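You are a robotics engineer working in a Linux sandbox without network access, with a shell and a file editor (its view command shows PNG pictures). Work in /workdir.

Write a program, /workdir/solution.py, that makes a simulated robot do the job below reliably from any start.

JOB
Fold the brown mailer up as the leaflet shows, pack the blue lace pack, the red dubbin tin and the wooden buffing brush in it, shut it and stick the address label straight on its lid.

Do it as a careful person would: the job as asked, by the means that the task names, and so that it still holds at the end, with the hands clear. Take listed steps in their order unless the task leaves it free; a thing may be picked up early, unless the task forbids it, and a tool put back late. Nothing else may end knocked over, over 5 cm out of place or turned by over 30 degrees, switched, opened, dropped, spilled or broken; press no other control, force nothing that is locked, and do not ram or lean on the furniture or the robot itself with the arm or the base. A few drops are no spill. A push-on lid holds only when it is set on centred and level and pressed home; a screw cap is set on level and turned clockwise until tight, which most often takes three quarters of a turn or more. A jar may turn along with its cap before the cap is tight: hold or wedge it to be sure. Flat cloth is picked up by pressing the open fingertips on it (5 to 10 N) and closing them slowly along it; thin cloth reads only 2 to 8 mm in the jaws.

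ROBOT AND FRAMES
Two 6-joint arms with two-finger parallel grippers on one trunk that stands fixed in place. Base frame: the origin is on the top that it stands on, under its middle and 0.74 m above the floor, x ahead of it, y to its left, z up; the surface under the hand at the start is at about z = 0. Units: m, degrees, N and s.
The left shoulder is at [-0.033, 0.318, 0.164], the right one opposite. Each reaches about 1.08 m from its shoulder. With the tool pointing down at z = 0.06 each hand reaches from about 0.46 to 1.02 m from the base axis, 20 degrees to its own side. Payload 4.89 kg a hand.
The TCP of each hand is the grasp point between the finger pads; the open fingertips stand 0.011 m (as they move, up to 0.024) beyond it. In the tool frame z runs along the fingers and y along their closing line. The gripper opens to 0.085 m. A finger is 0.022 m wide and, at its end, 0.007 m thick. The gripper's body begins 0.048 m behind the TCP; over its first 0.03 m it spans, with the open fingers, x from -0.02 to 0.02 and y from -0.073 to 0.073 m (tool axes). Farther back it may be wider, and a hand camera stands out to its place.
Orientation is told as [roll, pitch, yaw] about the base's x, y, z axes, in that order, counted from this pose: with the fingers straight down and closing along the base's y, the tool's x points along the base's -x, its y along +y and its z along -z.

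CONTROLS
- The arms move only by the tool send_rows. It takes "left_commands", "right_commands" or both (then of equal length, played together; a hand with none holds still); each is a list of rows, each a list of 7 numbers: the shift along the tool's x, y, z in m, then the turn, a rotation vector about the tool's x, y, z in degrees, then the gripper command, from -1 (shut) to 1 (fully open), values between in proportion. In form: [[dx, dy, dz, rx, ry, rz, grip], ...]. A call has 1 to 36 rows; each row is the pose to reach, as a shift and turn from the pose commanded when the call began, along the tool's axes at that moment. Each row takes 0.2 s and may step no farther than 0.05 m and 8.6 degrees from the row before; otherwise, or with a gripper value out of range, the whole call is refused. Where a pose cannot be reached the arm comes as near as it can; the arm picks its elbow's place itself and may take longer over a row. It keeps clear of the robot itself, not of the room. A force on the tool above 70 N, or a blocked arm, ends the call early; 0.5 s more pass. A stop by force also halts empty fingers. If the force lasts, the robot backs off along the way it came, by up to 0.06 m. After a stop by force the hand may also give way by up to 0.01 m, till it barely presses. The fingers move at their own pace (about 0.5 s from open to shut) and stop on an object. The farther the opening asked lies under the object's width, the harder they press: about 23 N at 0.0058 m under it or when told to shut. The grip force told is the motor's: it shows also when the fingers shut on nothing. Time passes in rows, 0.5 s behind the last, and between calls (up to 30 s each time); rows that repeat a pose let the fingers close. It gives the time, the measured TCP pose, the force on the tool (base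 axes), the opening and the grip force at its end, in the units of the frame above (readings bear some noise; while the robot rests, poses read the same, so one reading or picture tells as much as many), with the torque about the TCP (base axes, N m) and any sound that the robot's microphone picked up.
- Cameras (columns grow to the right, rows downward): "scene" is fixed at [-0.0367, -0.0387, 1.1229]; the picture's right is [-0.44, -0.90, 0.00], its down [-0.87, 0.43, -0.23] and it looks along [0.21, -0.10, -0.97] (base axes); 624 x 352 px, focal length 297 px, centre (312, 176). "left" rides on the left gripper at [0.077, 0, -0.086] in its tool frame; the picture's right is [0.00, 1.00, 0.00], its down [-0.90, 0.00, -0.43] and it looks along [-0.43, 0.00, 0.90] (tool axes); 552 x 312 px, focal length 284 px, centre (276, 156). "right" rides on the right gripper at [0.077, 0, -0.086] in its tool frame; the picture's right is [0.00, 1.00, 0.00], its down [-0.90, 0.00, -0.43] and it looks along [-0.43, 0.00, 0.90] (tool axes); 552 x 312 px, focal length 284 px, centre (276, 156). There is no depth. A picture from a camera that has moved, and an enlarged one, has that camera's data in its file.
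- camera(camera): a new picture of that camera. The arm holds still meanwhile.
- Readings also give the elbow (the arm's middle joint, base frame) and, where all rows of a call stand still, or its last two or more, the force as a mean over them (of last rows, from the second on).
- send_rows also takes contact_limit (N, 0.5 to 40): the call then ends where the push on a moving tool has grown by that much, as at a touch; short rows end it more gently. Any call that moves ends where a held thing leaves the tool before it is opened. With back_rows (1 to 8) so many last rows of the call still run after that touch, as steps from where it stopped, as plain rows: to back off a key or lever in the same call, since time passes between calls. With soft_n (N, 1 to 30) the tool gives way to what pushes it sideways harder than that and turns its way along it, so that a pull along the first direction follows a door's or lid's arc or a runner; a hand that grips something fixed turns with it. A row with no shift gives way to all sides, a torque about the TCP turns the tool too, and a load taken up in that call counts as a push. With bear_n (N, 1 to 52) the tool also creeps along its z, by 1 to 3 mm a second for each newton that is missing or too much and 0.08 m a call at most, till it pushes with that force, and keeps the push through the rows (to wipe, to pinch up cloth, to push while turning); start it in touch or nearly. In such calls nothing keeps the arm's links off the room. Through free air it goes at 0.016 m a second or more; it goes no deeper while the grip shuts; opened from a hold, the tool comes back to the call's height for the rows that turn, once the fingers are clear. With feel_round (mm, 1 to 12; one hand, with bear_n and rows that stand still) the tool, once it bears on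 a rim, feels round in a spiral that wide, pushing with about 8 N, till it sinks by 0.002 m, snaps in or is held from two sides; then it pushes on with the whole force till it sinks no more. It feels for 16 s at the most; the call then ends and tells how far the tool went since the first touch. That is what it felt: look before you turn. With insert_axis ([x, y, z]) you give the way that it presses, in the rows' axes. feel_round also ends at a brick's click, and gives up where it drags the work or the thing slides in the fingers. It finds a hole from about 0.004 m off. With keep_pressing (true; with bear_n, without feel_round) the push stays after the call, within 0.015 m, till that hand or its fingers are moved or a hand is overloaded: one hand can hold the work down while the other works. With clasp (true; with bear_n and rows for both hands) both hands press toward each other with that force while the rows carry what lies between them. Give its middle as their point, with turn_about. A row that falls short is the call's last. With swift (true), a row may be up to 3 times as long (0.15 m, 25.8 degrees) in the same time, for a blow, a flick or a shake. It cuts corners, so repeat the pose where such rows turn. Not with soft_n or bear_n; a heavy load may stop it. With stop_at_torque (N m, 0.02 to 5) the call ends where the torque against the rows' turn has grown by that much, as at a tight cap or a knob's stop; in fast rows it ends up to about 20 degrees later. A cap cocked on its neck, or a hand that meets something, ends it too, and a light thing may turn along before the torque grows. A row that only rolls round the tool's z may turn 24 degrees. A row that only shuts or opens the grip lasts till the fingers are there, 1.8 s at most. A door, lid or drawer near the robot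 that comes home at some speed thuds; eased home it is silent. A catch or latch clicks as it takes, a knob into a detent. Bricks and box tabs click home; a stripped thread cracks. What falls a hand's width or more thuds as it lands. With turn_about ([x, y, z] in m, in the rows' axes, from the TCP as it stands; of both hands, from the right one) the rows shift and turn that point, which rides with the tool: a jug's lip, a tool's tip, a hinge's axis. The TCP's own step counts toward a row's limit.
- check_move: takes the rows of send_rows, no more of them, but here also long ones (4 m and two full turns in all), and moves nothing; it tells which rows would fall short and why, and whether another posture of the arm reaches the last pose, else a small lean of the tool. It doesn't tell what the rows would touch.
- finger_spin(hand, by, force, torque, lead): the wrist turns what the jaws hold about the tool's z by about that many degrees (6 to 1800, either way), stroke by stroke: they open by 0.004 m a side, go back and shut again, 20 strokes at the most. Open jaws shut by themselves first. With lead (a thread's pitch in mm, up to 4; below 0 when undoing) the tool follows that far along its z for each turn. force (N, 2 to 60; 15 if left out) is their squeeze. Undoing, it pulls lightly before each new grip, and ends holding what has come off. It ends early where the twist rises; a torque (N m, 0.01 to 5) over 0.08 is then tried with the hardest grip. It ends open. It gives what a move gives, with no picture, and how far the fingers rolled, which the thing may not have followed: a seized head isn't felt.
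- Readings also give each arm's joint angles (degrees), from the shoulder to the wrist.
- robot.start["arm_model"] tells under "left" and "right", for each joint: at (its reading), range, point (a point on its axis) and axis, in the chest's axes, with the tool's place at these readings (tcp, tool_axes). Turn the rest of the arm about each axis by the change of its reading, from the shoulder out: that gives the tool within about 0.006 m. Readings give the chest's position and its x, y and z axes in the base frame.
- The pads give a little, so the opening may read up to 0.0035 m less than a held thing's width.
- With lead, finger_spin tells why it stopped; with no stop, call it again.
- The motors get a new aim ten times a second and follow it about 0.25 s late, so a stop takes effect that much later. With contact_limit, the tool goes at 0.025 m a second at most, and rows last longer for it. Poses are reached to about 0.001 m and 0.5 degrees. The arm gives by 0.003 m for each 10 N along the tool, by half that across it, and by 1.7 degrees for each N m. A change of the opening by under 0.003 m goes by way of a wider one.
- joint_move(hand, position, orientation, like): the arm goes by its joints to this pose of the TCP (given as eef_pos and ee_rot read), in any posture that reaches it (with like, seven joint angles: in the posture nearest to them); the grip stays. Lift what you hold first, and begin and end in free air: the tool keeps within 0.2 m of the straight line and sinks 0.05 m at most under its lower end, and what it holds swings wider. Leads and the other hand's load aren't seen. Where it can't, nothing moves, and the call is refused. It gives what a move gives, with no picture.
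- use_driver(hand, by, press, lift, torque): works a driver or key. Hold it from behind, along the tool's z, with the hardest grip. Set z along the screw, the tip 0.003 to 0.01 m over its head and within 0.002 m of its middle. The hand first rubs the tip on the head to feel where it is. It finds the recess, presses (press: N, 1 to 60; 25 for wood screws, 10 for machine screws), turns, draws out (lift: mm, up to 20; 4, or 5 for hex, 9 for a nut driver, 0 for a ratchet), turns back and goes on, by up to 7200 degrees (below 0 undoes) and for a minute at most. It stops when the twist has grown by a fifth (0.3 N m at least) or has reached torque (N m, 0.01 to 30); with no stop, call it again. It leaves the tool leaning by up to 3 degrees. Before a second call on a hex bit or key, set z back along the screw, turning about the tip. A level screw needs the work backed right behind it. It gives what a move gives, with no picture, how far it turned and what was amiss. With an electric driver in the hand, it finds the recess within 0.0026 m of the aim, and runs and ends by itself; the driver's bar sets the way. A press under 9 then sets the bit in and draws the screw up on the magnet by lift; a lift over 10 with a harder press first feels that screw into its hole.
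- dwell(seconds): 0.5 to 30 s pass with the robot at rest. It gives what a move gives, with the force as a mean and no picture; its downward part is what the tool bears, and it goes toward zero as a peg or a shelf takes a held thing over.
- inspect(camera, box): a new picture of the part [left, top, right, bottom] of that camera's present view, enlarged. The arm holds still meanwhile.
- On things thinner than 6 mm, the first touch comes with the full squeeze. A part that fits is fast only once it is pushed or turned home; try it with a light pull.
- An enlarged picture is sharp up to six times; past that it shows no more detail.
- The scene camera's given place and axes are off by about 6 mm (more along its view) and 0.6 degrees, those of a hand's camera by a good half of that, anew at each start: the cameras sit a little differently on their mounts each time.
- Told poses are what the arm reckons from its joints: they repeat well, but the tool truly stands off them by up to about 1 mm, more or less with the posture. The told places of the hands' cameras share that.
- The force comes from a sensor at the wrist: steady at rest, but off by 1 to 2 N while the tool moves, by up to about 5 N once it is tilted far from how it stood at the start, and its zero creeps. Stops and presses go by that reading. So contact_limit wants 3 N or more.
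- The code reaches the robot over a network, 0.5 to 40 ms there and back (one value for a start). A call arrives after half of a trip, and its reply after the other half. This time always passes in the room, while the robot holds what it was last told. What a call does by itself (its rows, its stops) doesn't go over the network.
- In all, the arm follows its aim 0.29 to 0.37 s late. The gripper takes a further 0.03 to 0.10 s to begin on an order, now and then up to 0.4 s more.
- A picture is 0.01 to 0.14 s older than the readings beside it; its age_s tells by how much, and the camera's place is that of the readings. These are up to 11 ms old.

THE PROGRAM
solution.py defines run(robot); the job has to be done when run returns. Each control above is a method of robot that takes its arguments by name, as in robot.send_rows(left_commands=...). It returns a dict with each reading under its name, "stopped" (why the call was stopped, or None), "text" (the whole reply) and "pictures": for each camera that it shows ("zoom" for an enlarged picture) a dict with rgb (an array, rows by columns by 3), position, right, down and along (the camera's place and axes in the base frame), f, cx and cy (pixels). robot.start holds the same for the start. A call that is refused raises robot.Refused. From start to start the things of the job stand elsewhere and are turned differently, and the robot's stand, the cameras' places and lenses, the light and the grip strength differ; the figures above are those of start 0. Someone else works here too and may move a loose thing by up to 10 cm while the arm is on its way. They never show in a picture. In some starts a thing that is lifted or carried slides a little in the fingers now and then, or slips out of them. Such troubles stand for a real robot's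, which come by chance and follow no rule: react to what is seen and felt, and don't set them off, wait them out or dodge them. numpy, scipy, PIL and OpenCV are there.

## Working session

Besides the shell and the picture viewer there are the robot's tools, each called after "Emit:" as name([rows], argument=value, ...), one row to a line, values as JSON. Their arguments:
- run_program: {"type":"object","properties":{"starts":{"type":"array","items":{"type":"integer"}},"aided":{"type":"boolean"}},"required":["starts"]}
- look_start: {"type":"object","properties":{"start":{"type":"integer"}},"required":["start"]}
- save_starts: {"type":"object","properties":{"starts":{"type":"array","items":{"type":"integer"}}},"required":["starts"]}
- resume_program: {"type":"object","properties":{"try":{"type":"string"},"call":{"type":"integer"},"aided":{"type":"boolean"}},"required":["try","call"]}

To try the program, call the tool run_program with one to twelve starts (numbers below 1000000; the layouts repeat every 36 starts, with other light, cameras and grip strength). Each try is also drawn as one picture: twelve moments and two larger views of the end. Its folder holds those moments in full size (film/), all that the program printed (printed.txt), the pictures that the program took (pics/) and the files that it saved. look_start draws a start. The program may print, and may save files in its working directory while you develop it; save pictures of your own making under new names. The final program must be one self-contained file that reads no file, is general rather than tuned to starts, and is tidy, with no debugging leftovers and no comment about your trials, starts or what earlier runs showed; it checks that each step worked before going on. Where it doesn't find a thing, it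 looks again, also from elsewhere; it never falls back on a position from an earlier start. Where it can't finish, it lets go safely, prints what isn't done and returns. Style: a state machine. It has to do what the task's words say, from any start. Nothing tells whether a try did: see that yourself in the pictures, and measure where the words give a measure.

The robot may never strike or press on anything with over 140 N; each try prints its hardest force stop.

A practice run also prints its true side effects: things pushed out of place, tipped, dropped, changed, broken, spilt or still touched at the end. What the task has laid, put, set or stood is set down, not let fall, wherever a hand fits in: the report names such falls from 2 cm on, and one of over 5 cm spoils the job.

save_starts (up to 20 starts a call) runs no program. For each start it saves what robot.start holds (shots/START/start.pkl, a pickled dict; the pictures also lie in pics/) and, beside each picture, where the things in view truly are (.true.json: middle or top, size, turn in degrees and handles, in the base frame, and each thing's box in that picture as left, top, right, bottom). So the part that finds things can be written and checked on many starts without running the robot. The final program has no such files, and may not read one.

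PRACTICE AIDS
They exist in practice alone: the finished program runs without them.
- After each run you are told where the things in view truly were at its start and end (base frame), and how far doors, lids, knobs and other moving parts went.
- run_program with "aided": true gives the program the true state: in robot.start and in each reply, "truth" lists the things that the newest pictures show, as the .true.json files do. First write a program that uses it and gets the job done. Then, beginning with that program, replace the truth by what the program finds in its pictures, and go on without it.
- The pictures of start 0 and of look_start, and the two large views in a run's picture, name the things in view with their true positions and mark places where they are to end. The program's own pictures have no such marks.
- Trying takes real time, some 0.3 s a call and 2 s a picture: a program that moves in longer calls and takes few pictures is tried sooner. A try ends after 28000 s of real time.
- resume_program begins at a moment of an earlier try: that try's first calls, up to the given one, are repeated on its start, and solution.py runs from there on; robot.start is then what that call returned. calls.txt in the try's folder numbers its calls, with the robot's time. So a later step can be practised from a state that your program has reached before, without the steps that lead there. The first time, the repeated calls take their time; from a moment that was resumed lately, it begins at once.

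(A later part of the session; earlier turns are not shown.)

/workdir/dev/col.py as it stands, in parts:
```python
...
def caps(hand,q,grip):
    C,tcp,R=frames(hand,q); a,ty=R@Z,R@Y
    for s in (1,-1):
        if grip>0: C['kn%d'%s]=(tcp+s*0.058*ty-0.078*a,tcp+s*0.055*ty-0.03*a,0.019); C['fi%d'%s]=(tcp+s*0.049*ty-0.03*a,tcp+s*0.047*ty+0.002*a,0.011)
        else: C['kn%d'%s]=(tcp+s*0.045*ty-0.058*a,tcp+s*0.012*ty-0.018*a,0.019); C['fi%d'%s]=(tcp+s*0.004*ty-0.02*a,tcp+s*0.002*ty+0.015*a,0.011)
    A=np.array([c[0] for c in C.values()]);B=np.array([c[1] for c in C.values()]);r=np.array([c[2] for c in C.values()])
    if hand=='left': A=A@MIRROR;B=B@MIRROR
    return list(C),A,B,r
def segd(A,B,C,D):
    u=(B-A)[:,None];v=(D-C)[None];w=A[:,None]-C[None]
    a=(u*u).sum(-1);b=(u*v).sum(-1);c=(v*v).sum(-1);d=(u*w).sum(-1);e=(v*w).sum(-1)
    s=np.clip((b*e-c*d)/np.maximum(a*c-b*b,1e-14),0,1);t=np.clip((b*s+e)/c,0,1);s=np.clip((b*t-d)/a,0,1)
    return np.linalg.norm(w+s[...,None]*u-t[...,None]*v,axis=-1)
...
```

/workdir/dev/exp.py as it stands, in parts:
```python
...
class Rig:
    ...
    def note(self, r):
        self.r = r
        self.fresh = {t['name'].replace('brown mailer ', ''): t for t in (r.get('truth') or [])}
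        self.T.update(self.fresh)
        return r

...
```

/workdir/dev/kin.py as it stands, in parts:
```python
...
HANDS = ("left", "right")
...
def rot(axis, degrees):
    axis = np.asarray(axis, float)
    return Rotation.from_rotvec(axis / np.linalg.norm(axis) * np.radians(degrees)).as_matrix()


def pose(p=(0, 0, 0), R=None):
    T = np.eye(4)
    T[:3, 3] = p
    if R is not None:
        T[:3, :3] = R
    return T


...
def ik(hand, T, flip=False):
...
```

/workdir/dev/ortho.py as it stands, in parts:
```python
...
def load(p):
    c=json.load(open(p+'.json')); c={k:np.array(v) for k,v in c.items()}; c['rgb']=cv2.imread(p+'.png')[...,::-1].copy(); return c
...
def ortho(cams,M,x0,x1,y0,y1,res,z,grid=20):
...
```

View /workdir/pics/m.png

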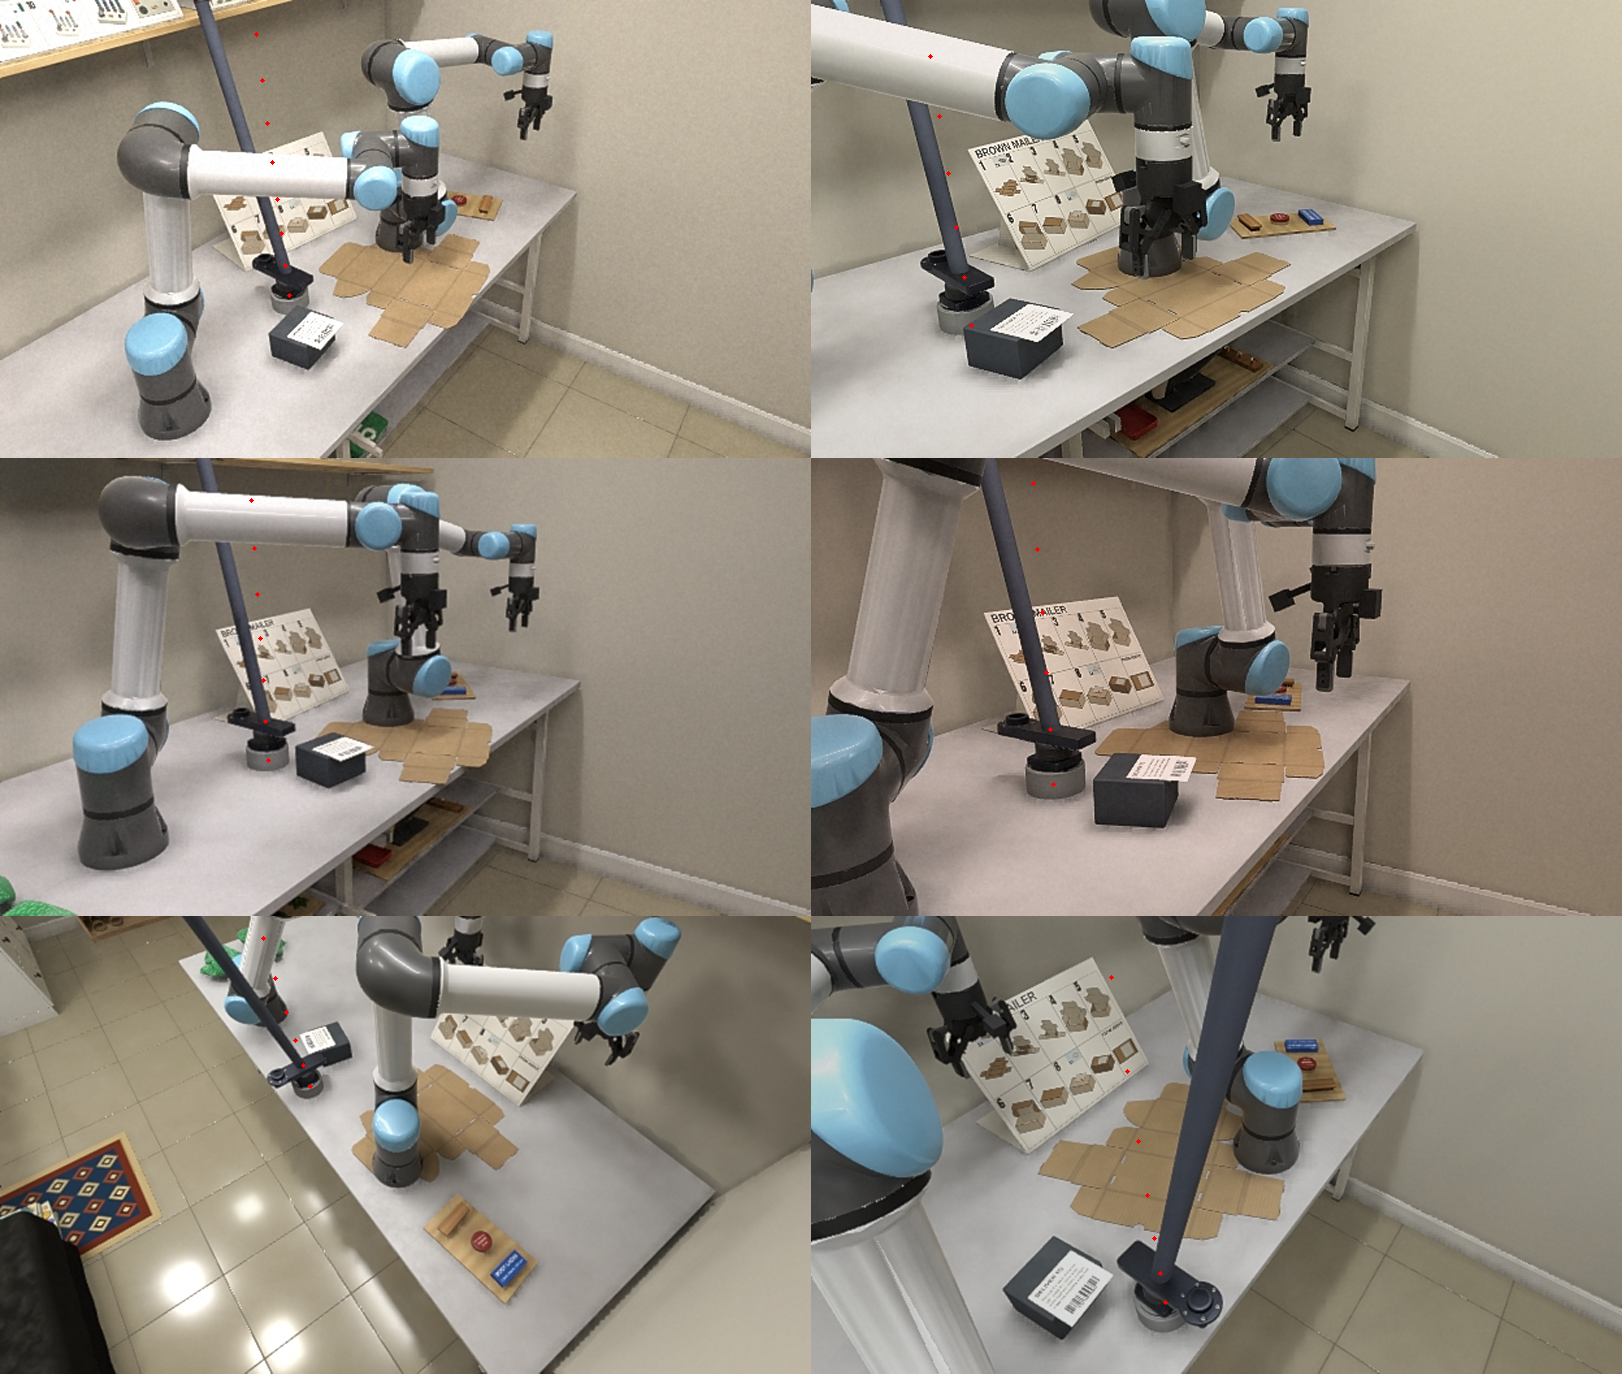

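```bash
cd /workdir/dev && python3 - <<'EOF'
from col import *
import pickle,re,json
D=pickle.load(open('probe.pkl','rb'))[:300]
H=[];F=[]
for P,g,t in D:
    m=re.findall(r'(left|right) hand would fall short: [^(]*\(row (\d+): ([^;]*); short by ([\d.]+)',t)
    k=min([int(x[1]) for x in m])-1 if m else 36
    for h in HANDS:
        if np.abs(P[h][0]-P[h][-1]).max()<1e-6: continue
        for i in range(max(0,k-8),k): F.append(caps(h,ik(h,P[h][i]),g)[1:])
    if m and 'body' in m[0][2]:
        h=m[0][0]; N,A,B,r=caps(h,ik(h,P[h][k]),g); d=segd(A,B,A,B)-r[:,None]-r[None]
        if d[0,5:].min()>0.039 and d[1,5:].min()>0.027: H.append((A,B,r))
H=[np.array([c[i] for c in H]) for i in range(3)];F=[np.array([c[i] for c in F]) for i in range(3)]
def cl(S,p):
    d=segd(S[0].reshape(-1,3),S[1].reshape(-1,3),np.array([[p[0],0,0.1],[-0.07,0,0.11],[0,0,0.0]]),np.array([[p[0]+p[1],0,1.1],[0.06,0,0.09],[0,0,0.01]]))-[0,0.012,0.03]
    return (d.min(1).reshape(S[2].shape)-S[2]).min(1)
for x in (0.005,0,-0.005):
  for s in (-0.14,-0.17,-0.2):
    p=[x,s]; print(x,s,np.percentile(cl(H,p)*1000,[10,50,75,90,100]).round(),np.sort(cl(F,p)*1000).round()[[0,5,20]])
EOF
cd ..; cut -c1-150 runs/015_start28/printed.txt | tail -32; cut -c1-170 runs/016_start28/printed.txt | tail -32
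```

```text
0.005 -0.14 [-15.  -0.   6.  13.  31.] [-23. -15.  -7.]
0.005 -0.17 [-9.  1.  7. 14. 31.] [-23. -14.  -6.]
0.005 -0.2 [-6.  3.  8. 14. 30.] [-23. -14.  -5.]
0 -0.14 [-10.   2.   8.  14.  31.] [-23. -15.  -6.]
0 -0.17 [-8.  4. 10. 14. 31.] [-23. -14.  -5.]
0 -0.2 [-5.  6. 10. 15. 28.] [-23. -14.  -5.]
-0.005 -0.14 [-9.  5. 11. 15. 31.] [-23. -14.  -5.]
-0.005 -0.17 [-6.  6. 12. 16. 29.] [-23. -14.  -5.]
-0.005 -0.2 [-5.  9. 14. 17. 26.] [-23. -14.  -5.]
A t=86 | l [  39.7 -153.4   25.5] F[-0.6 -0.2  0.5] g0.0 | M [0.264, -0.175, 0.002] y120 t0 fw=1
   in t=87 | l [  40.1 -151.    24.1] F[-0.4 -0.9  0.9] g0.0 | M [0.264, -0.175, 0.002] y120 t0 fw=1
   out t=88 | M [0.264, -0.175, 0.002] y120 t0 fw=1
B t=94 | l [  39.8 -105.8   41.1] F[-0.5 -0.5  0.4] g85.1 | M [0.264, -0.175, 0.002] y120 t0 fw=1
   in t=95 | l [  39.9 -103.6   39.5] F[-0.3 -1.   0.5] g85.1 | M [0.264, -0.175, 0.002] y120 t0 
   out t=96 | M [0.264, -0.175, 0.002] y120 t0 
C t=102 | l [  39.8 -112.1   45.2] F[ 0.2 -2.5 -0.7] g85.1 | M [0.264, -0.175, 0.002] y120 t0 fw=4
   in t=102 | l [  39.9 -111.9   44.5] F[-0.1 -6.2 -0.2] g85.1 | M [0.264, -0.175, 0.002] y120 t0 fw=4
   out t=104 | M [0.264, -0.175, 0.002] y120 t0 fw=1
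D t=110 | l [  39.5 -122.7   53.3] F[ 0.9 -3.9 -0.2] g85.1 | M [0.264, -0.175, 0.002] y120 t0 fw=6
   in t=111 | l [  39.5 -122.6   52.8] F[ 1.4 -7.4  0.7] g85.1 | M [0.264, -0.175, 0.002] y120 t0 fw=6
   out t=112 | M [0.264, -0.175, 0.002] y120 t0 
E t=119 | l [  40.2 -155.9   22.1] F[ 0.2 -3.5  0.1] g0.0 | M [0.265, -0.175, 0.002] y120 t0 fw=6
   in t=120 | l [  40.3 -155.5   22.5] F[ 0.1 -7.3  1. ] g0.0 | M [0.265, -0.175, 0.002] y120 t0 fw=6
   out t=121 | M [0.265, -0.175, 0.002] y120 t0 
E t=127 | l [  40.3 -155.8   22.2] F[ 0.6 -3.6 -0.2] g0.0 | M [0.265, -0.175, 0.002] y120 t0 fw=6
   in t=128 | l [  40.3 -155.4   22.5] F[-0.1 -7.7  1. ] g0.0 | M [0.265, -0.175, 0.002] y120 t0 fw=6
fold 30 t=131 | l [  40.4 -145.7   49. ] F[  0.  -17.    5.3] g0.0 | M [0.265, -0.175, 0.002] y120 t0 fw=26
back t=133 | l [  40.5 -153.5   23.9] F[  0.4 -17.1   4.1] g0.0 | M [0.265, -0.175, 0.002] y120 t0 fw=6
fold 60 t=136 | l [  39.7 -121.8   77.7] F[  1.2 -15.   15.3] g0.0 | M [0.264, -0.175, 0.002] y120 t0 fw=56
back t=139 | l [  39.6 -153.9   24.6] F[  1.3 -16.3   5.2] g0.0 | M [0.264, -0.175, 0.002] y120 t0 fw=8
fold 90 t=144 | l [ 39.7 -83.2  83.5] F[ 0.4 -4.6  5.2] g0.0 | M [0.264, -0.175, 0.002] y120 t0 fw=88
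back t=148 | l [  40.1 -154.2   24.8] F[  1.5 -17.6   6.3] g0.0 | M [0.264, -0.175, 0.002] y120 t0 fw=15
wait t=163 | M [0.264, -0.175, 0.002] y120 t0 fw=14
fold 105 t=169 | l [ 40.1 -65.7  81. ] F[-0.4 -3.2  3.5] g0.0 | M [0.264, -0.175, 0.002] y120 t0 fw=103
back t=173 | l [  39.8 -148.3   22.3] F[ 0.3 -1.   1.3] g0.0 | M [0.264, -0.175, 0.002] y120 t0 fw=52
fold 120 t=179 | l [ 39.9 -48.5  74.2] F[-0.2 -3.1  2.8] g0.0 | M [0.264, -0.175, 0.002] y120 t0 fw=119
back t=184 | l [  39.7 -148.1   21.5] F[-0.1 -0.9  1.1] g0.0 | M [0.264, -0.175, 0.002] y120 t0 fw=61
fold 130 t=190 | l [ 39.8 -42.4  70.9] F[  0.9 -15.1   9.5] g0.0 | M [0.265, -0.175, 0.002] y120 t0 fw=124
back t=195 | l [  40.3 -147.2   21.8] F[-0.2 -0.7  1.2] g0.0 | M [0.265, -0.175, 0.002] y120 t0 fw=68
wait t=211 | M [0.265, -0.175, 0.002] y120 t0 fw=68
fold 135 t=221 | l [ 39.8 -34.6  63.8] F[-0.1 -3.8  2.1] g0.0 | M [0.265, -0.175, 0.002] y120 t0 fw=134
back t=225 | l [  39.7 -117.3   65.6] F[-0.5 -0.5  0.3] g0.0 | M [0.265, -0.175, 0.002] y120 t0 fw=73
fold 145 t=230 | l [ 39.5 -29.3  58.8] F[ 1.9 -7.8  7.4] g0.0 | M [0.265, -0.175, 0.002] y120 t0 fw=141 lfe=-7 rfe=-7
back t=235 | l [  39.9 -117.    65.7] F[-0.2 -0.5  0.9] g0.0 | M [0.265, -0.175, 0.002] y120 t0 fw=78 lfe=-1 rfe=-1
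fold 155 t=240 | l [ 39.3 -26.1  54.6] F[  4.5 -12.8  20.4] g0.0 | M [0.265, -0.175, 0.002] y120 t0 fw=145 lfe=-16 rfe=-16
back t=245 | l [  39.8 -117.9   65.5] F[-0.3 -0.4  0.9] g0.0 | M [0.265, -0.175, 0.002] y120 t0 fw=83 lfe=-6 rfe=-6
wait t=266 | M [0.265, -0.175, 0.002] y120 t0 fw=83 lfe=-6 rfe=-6
fold 165 t=271 | l [ 39.3 -23.5  51. ] F[  9.8 -15.8  37.7] g0.0 | M [0.265, -0.175, 0.002] y120 t0 fw=150 lfe=-27 rfe=-27
back t=276 | l [  39.9 -117.9   65.2] F[-0.4 -0.7  0.8] g0.0 | M [0.265, -0.175, 0.002] y120 t0 fw=86 lfe=-13 rfe=-13
fold 175 t=283 | l [ 39.6 -20.   42.8] F[ 13.3 -11.1  44.1] g0.0 | M [0.265, -0.175, 0.002] y120 t0 fw=160 lfe=-54 rfe=-54
back t=288 | l [  40.  -117.4   65.8] F[-0.1 -0.3  0.8] g0.0 | M [0.265, -0.175, 0.002] y120 t0 fw=91 lfe=-34 rfe=-34
wait t=308 | M [0.265, -0.175, 0.002] y120 t0 fw=91 lfe=-34 rfe=-34
```

```bash
cd /workdir
sed -n '/^def rows_of/,$p' runs/015_start28/solution.py | tail -n +8; sed -n '/^def rows_of/,$p' runs/016_start28/solution.py | tail -n +8; python3 - <<'EOF'
import pickle
s=pickle.load(open('/workdir/shots/28/start.pkl','rb')); print([k for k in s]); print(s['pictures']['left'].keys())
EOF
```

```text
def run(robot):
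    g=Rig(robot); M=g.M(); t0=time.time()
    g.play({'right':[g.cmd['right']]*3},bear_n=35,keep_pressing=True); M=g.M()
    def scoop(name,grip,t0,t1,a1,push,n):
        global tip,arc
        corner=(0,42.5,11) if grip>0 else (0,-6.5,24)
        def tip(y,z,tilt):
            R=rot(X,tilt)@rot(Z,180)@DOWN
            return M@pose(mm(40,y,z)-R@mm(*corner),R)
        def arc(a,r,tilt,d=1.5): 
            c,s=np.cos(np.radians(a)),np.sin(np.radians(a))
            return tip(-58.9-r*c-d*s,1.5+r*s-d*c,tilt)
        g.go('left',tip(-142,25,t0),grip=grip,hold=2)
        z=0.0+6.5*np.sin(np.radians(t0))
        P=between(g.cmd['left'],tip(-139,z,t0),0.01)+[tip(-139,z,t0)]+between(tip(-139,z,t0),tip(-135.5+push,z,t0),0.002)+[tip(-135.5+push,z,t0)]*2
        P+=[arc(a1*u,76.6-push,t0+(t1-t0)*u,1.5-z) for u in np.linspace(0,1,n+1)[1:]]
        g.play({'left':P}); g.show(name,['left'])
        g.go('left',arc(a1,73,t1),step=0.002); g.show('   in',['left'])
        return g.T['front wall']['now']>3 and abs((np.array(g.r['left_contact_force'])@M[:3,:3])[1])<8
    good=None
    for v in (('A',-1,0,35,7,1.5,6),('B',1,3,35,5,1.0,5),('C',1,3,45,5,2.0,7),('D',1,3,60,8,2.0,9),('E',-1,0,50,9,2.0,8)):
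        if scoop(*v): good=v
        g.go('left',arc(v[4],85,v[3]),step=0.004); g.show('   out',[])
    if not good: return
    scoop(*good)
    for a in (30,60,90,105,120,130):
        g.play({'left':between(g.cmd['left'],arc(10,68,45),0.003)+[arc(b,68,45) for b in range(15,a+1,5)]+[arc(a,68,45)]*3}); g.show('fold %d'%a,['left'])
        g.play({'left':[arc(b,68,45) for b in np.linspace(a,8,a//6)]+[arc(8,68,45)]*2}); g.show('back',['left'])
        if a in (90,130): g.note(robot.dwell(seconds=15)); g.show('wait',[])
def run(robot):
    g=Rig(robot); M=g.M(); t0=time.time()
    g.go('right',shifted(g.cmd['right'],mm(0,0,35)),hold=2); g.cmd['right']=g.at('right')
    g.go('right',M@pose(mm(70,95,16),rot(Z,-90)@DOWN))
    g.play({'right':[g.cmd['right']]*6},bear_n=20,keep_pressing=True); M=g.M()
    def tip(y,z,tilt):
        R=rot(X,tilt)@rot(Z,180)@DOWN
        return M@pose(mm(40,y,z)-R@mm(0,-6.5,24),R)
    def arc(a,r,tilt,d=1.5): 
        c,s=np.cos(np.radians(a)),np.sin(np.radians(a))
        return tip(-58.9-r*c-d*s,1.5+r*s-d*c,tilt)
    g.go('left',arc(50,62,30))
    for a in (135,145,155,165,175):
        g.play({'left':[arc(b,62,30) for b in range(55,a+1,5)]+[arc(a,62,30)]*3}); g.show('fold %d'%a,['left'])
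        g.play({'left':[arc(b,62,30) for b in np.linspace(a,50,a//8)]+[arc(50,62,30)]*2}); g.show('back',['left'])
        if a in (155,175): g.note(robot.dwell(seconds=20)); g.show('wait',[])
['stopped', 'text', 'clock', 'left_eef_pos', 'left_ee_rot', 'left_contact_force', 'left_wrist_torque', 'left_finger_gap', 'left_grip_force', 'left_joint angles', 'left_elbow', 'right_eef_pos', 'right_ee_rot', 'right_contact_force', 'right_wrist_torque', 'right_finger_gap', 'right_grip_force', 'right_joint angles', 'right_elbow', 'chest position', 'chest axes', 'pictures', 'arm_model']
dict_keys(['position', 'right', 'down', 'along', 'f', 'cx', 'cy', 'age_s', 'rgb'])
```

```bash
cd /workdir && python3 - <<'EOF'
import sys,glob; sys.path.insert(0,'/workdir/dev')
from ortho import *
ims=[]
for s in range(36):
    cams=[load('shots/%d/pics/000_%s'%(s,n)) for n in ('scene',)]
    im=ortho(cams,pose(R=rot(Z,-90)),-800,800,-400,800,6,0,grid=200)
    cv2.putText(im,str(s),(230,190),0,0.6,(0,0,255),2); ims.append(im)
cv2.imwrite('pics/m.png',np.vstack([np.hstack(ims[i:i+6]) for i in range(0,36,6)]))
for s in range(36):
    T={}
    for f in glob.glob('shots/%d/pics/*.true.json'%s):
        for v in json.load(open(f)).values():
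            if isinstance(v,list):
                for t in v: T[t['name']]=t
    print(s,*[(round(T[n]['centre'][0]*1000),round(T[n]['centre'][1]*1000),int(T[n]['yaw'])) if n in T else None for n in ('brown mailer','label feeder','mailer leaflet','goods board')])
EOF
```

```text
0 (133, -193, -74) (158, 163, -111) (588, -175, -88) None
1 (246, 246, 89) (184, -106, 124) None (188, 709, -106)
2 (262, 283, 99) (154, -109, 98) None (102, 713, -74)
3 (214, 370, 104) (165, -5, 71) None (80, 807, 134)
4 (84, -196, -66) None (516, -223, -83) (268, -676, -8)
5 (215, 369, 71) (166, 27, 97) None (212, 818, -7)
6 (169, -240, 131) (152, 63, -78) (580, -274, -94) (105, -721, 153)
7 (210, 321, 77) (162, -63, 78) None (104, 739, 154)
8 (122, 240, -171) None None (88, 718, -160)
9 (118, 269, -2) (130, -46, 96) None (220, 736, -57)
10 (130, -205, -122) None (549, -173, -96) (327, -600, 106)
11 (183, -243, 114) (185, -576, 83) None None
12 (253, 410, 110) (177, 29, 69) None (118, 827, -120)
13 (199, -214, -157) None (584, -293, -88) (131, -743, 41)
14 (251, 335, 74) None None (129, 742, 164)
15 (238, 384, 88) (178, -3, 109) None (128, 845, 148)
16 (224, 304, 119) (175, -106, 101) None (117, 725, 160)
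17 (232, 300, 63) (168, -49, 68) None (199, 732, -93)
18 (110, -203, -119) None (532, -223, -91) None
19 (-2, -199, -108) None (505, -258, -86) (251, -601, -91)
20 (259, 375, 101) (148, -87, 105) None (117, 739, 84)
21 (76, -171, -90) None (585, -158, -93) (313, -525, 14)
22 (102, -204, -113) None (545, -202, -92) (165, -619, 95)
23 (70, -220, -87) (164, 169, -122) (549, -170, -83) (359, -559, -23)
24 (303, -341, 96) None (581, -268, -87) None
25 (75, -234, -29) None (507, -257, -90) (252, -710, 50)
26 (53, -673, -96) (171, -191, -117) (567, -580, -98) (261, -954, 107)
27 (266, -340, 131) (111, 106, -86) (593, -295, -95) (246, -688, 94)
28 (264, -175, 120) None (561, -169, -89) (207, -651, -75)
29 (268, 350, 112) (172, 31, 82) None (48, 791, 38)
30 (14, -224, -70) None (509, -123, -105) (346, -460, -100)
31 (223, 353, 111) (181, -8, 111) None (105, 752, 19)
32 (123, 218, 107) None None (157, 632, 83)
33 (260, 248, 107) (147, -75, 64) None (123, 750, -90)
34 (139, -235, -50) None (584, -169, -82) (141, -682, 84)
35 (122, 188, -144) None None (245, 676, 20)
```

View /workdir/pics/m.png

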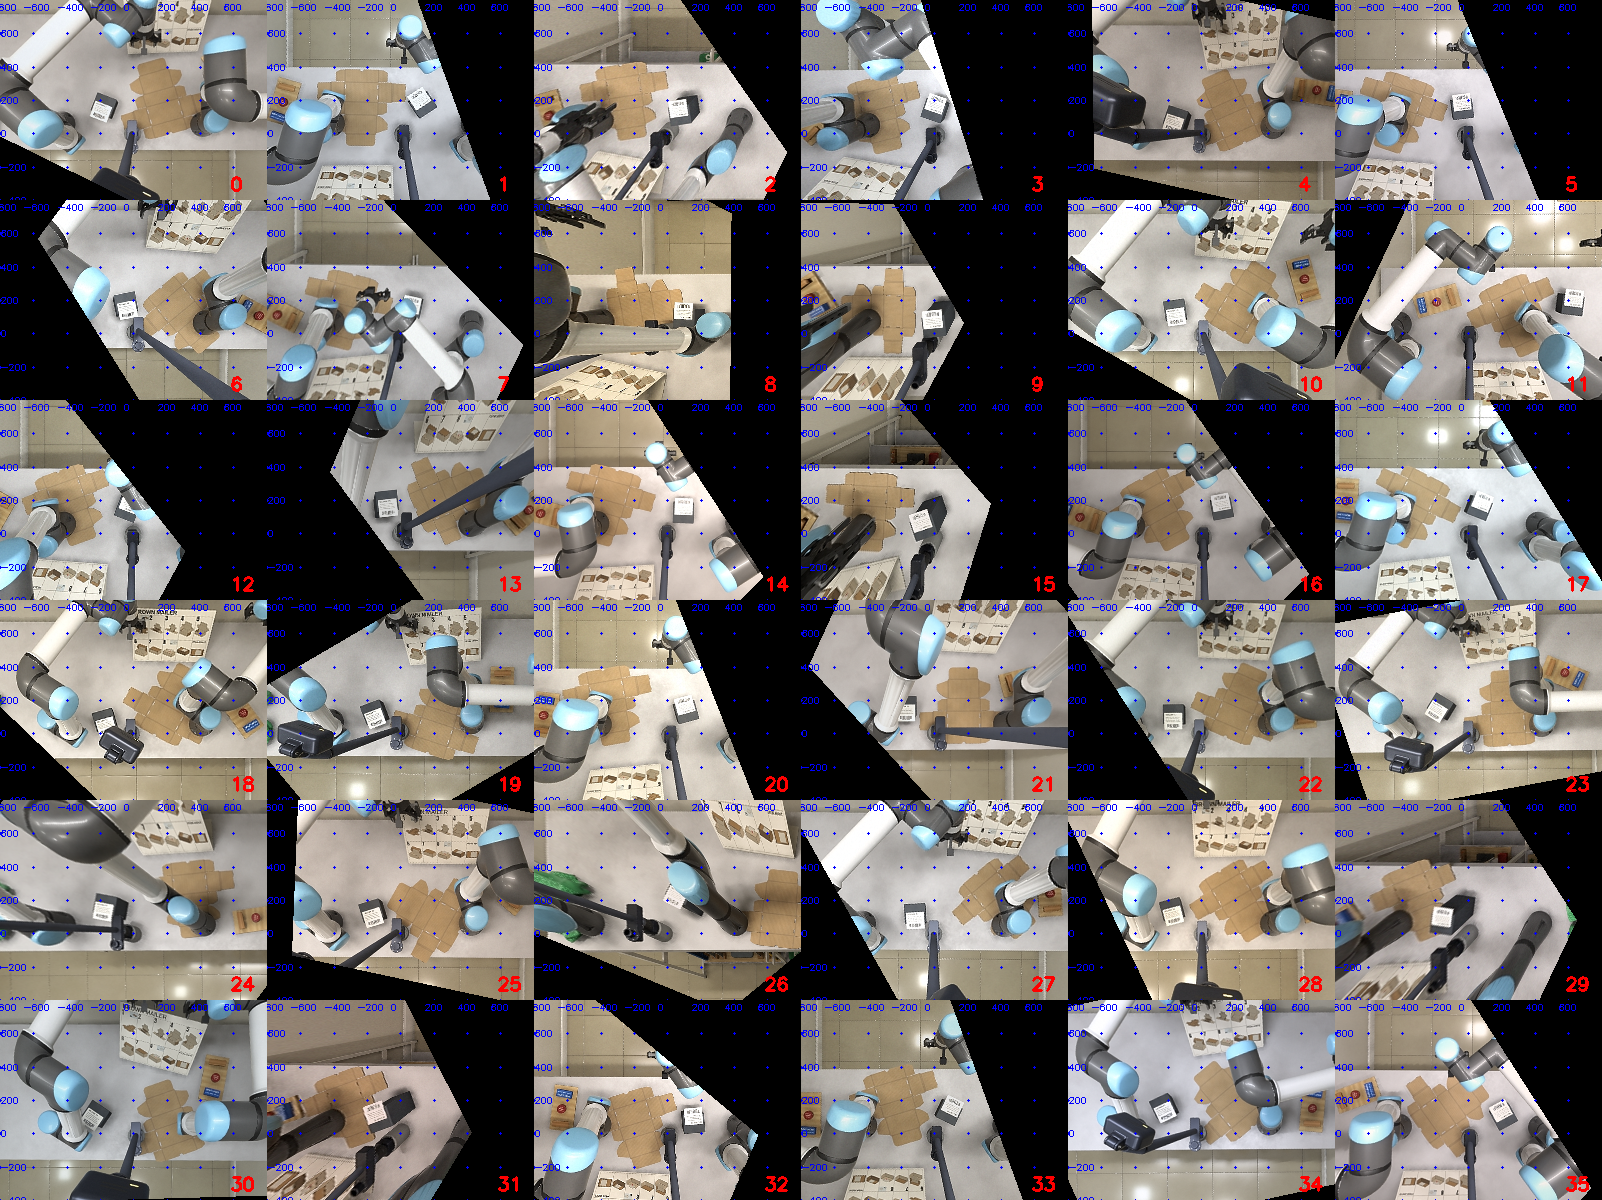

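```bash
cd /workdir && ls dev && ls runs | tail -3 && python3 - <<'EOF'
import sys,glob,pickle; sys.path.insert(0,'/workdir/dev')
from kin import *
for s in (0,1,2,3,4,5,6,7,8,9,11,12,13,19,26):
    r=pickle.load(open('shots/%d/start.pkl'%s,'rb')); print(s,r['left_eef_pos'],r['left_ee_rot'],r['right_eef_pos'],r['right_ee_rot'])
EOF
```

```text
col.py
exp.py
kin.py
mk.sh
ortho.py
probe.pkl
probe2.pkl
t1.py
016_start28
017_start26
017_start8
0 [0.3843, -0.0585, 0.3114] [0.1, -0.1, 0.0] [0.2053, -0.7859, 0.3112] [0.0, 0.0, 0.0]
1 [0.3188, 0.7913, 0.3056] [-0.1, 0.0, 0.0] [0.4738, 0.0241, 0.2468] [0.1, 0.0, 0.0]
2 [0.303, 0.7759, 0.2952] [0.0, 0.0, 0.0] [0.3862, 0.0456, 0.2977] [0.0, 0.0, 0.0]
3 [0.1563, 0.7972, 0.2483] [-0.1, 0.0, 0.1] [0.4748, 0.0142, 0.3004] [0.0, 0.0, 0.0]
4 [0.4668, -0.0864, 0.2762] [0.0, 0.0, 0.0] [0.3499, -0.9005, 0.3365] [0.0, 0.0, 0.0]
5 [0.351, 0.887, 0.3299] [0.0, 0.0, 0.0] [0.4708, 0.0608, 0.2644] [0.0, 0.0, 0.0]
6 [0.4742, -0.0184, 0.2823] [-0.1, 0.1, 0.1] [0.3121, -0.7845, 0.3449] [0.0, 0.1, -0.1]
7 [0.2838, 0.7617, 0.2474] [0.0, 0.0, 0.0] [0.3849, 0.0539, 0.3309] [0.0, 0.0, 0.0]
8 [0.2806, 0.7604, 0.3231] [0.0, 0.0, 0.0] [0.4736, 0.0338, 0.2697] [0.0, -0.1, 0.0]
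9 [0.3512, 0.8922, 0.3323] [0.2, -0.1, 0.0] [0.4747, 0.007, 0.2854] [0.1, 0.0, 0.0]
11 [0.4662, -0.0888, 0.289] [0.0, 0.0, 0.0] [0.494, -0.5692, 0.243] [0.0, -0.1, -0.1]
12 [0.1572, 0.7981, 0.2718] [0.0, 0.0, 0.0] [0.474, 0.024, 0.2705] [0.0, 0.0, 0.0]
13 [0.4688, -0.0752, 0.2736] [0.0, 0.0, 0.0] [0.1529, -0.7949, 0.2814] [0.0, 0.0, 0.0]
19 [0.4665, -0.0881, 0.259] [0.0, 0.0, 0.1] [0.2049, -0.7922, 0.2676] [0.0, 0.0, 0.0]
26 [0.4702, -0.0683, 0.27] [-0.1, 0.1, 0.1] [0.3512, -0.8916, 0.3167] [0.0, 0.0, 0.0]
```

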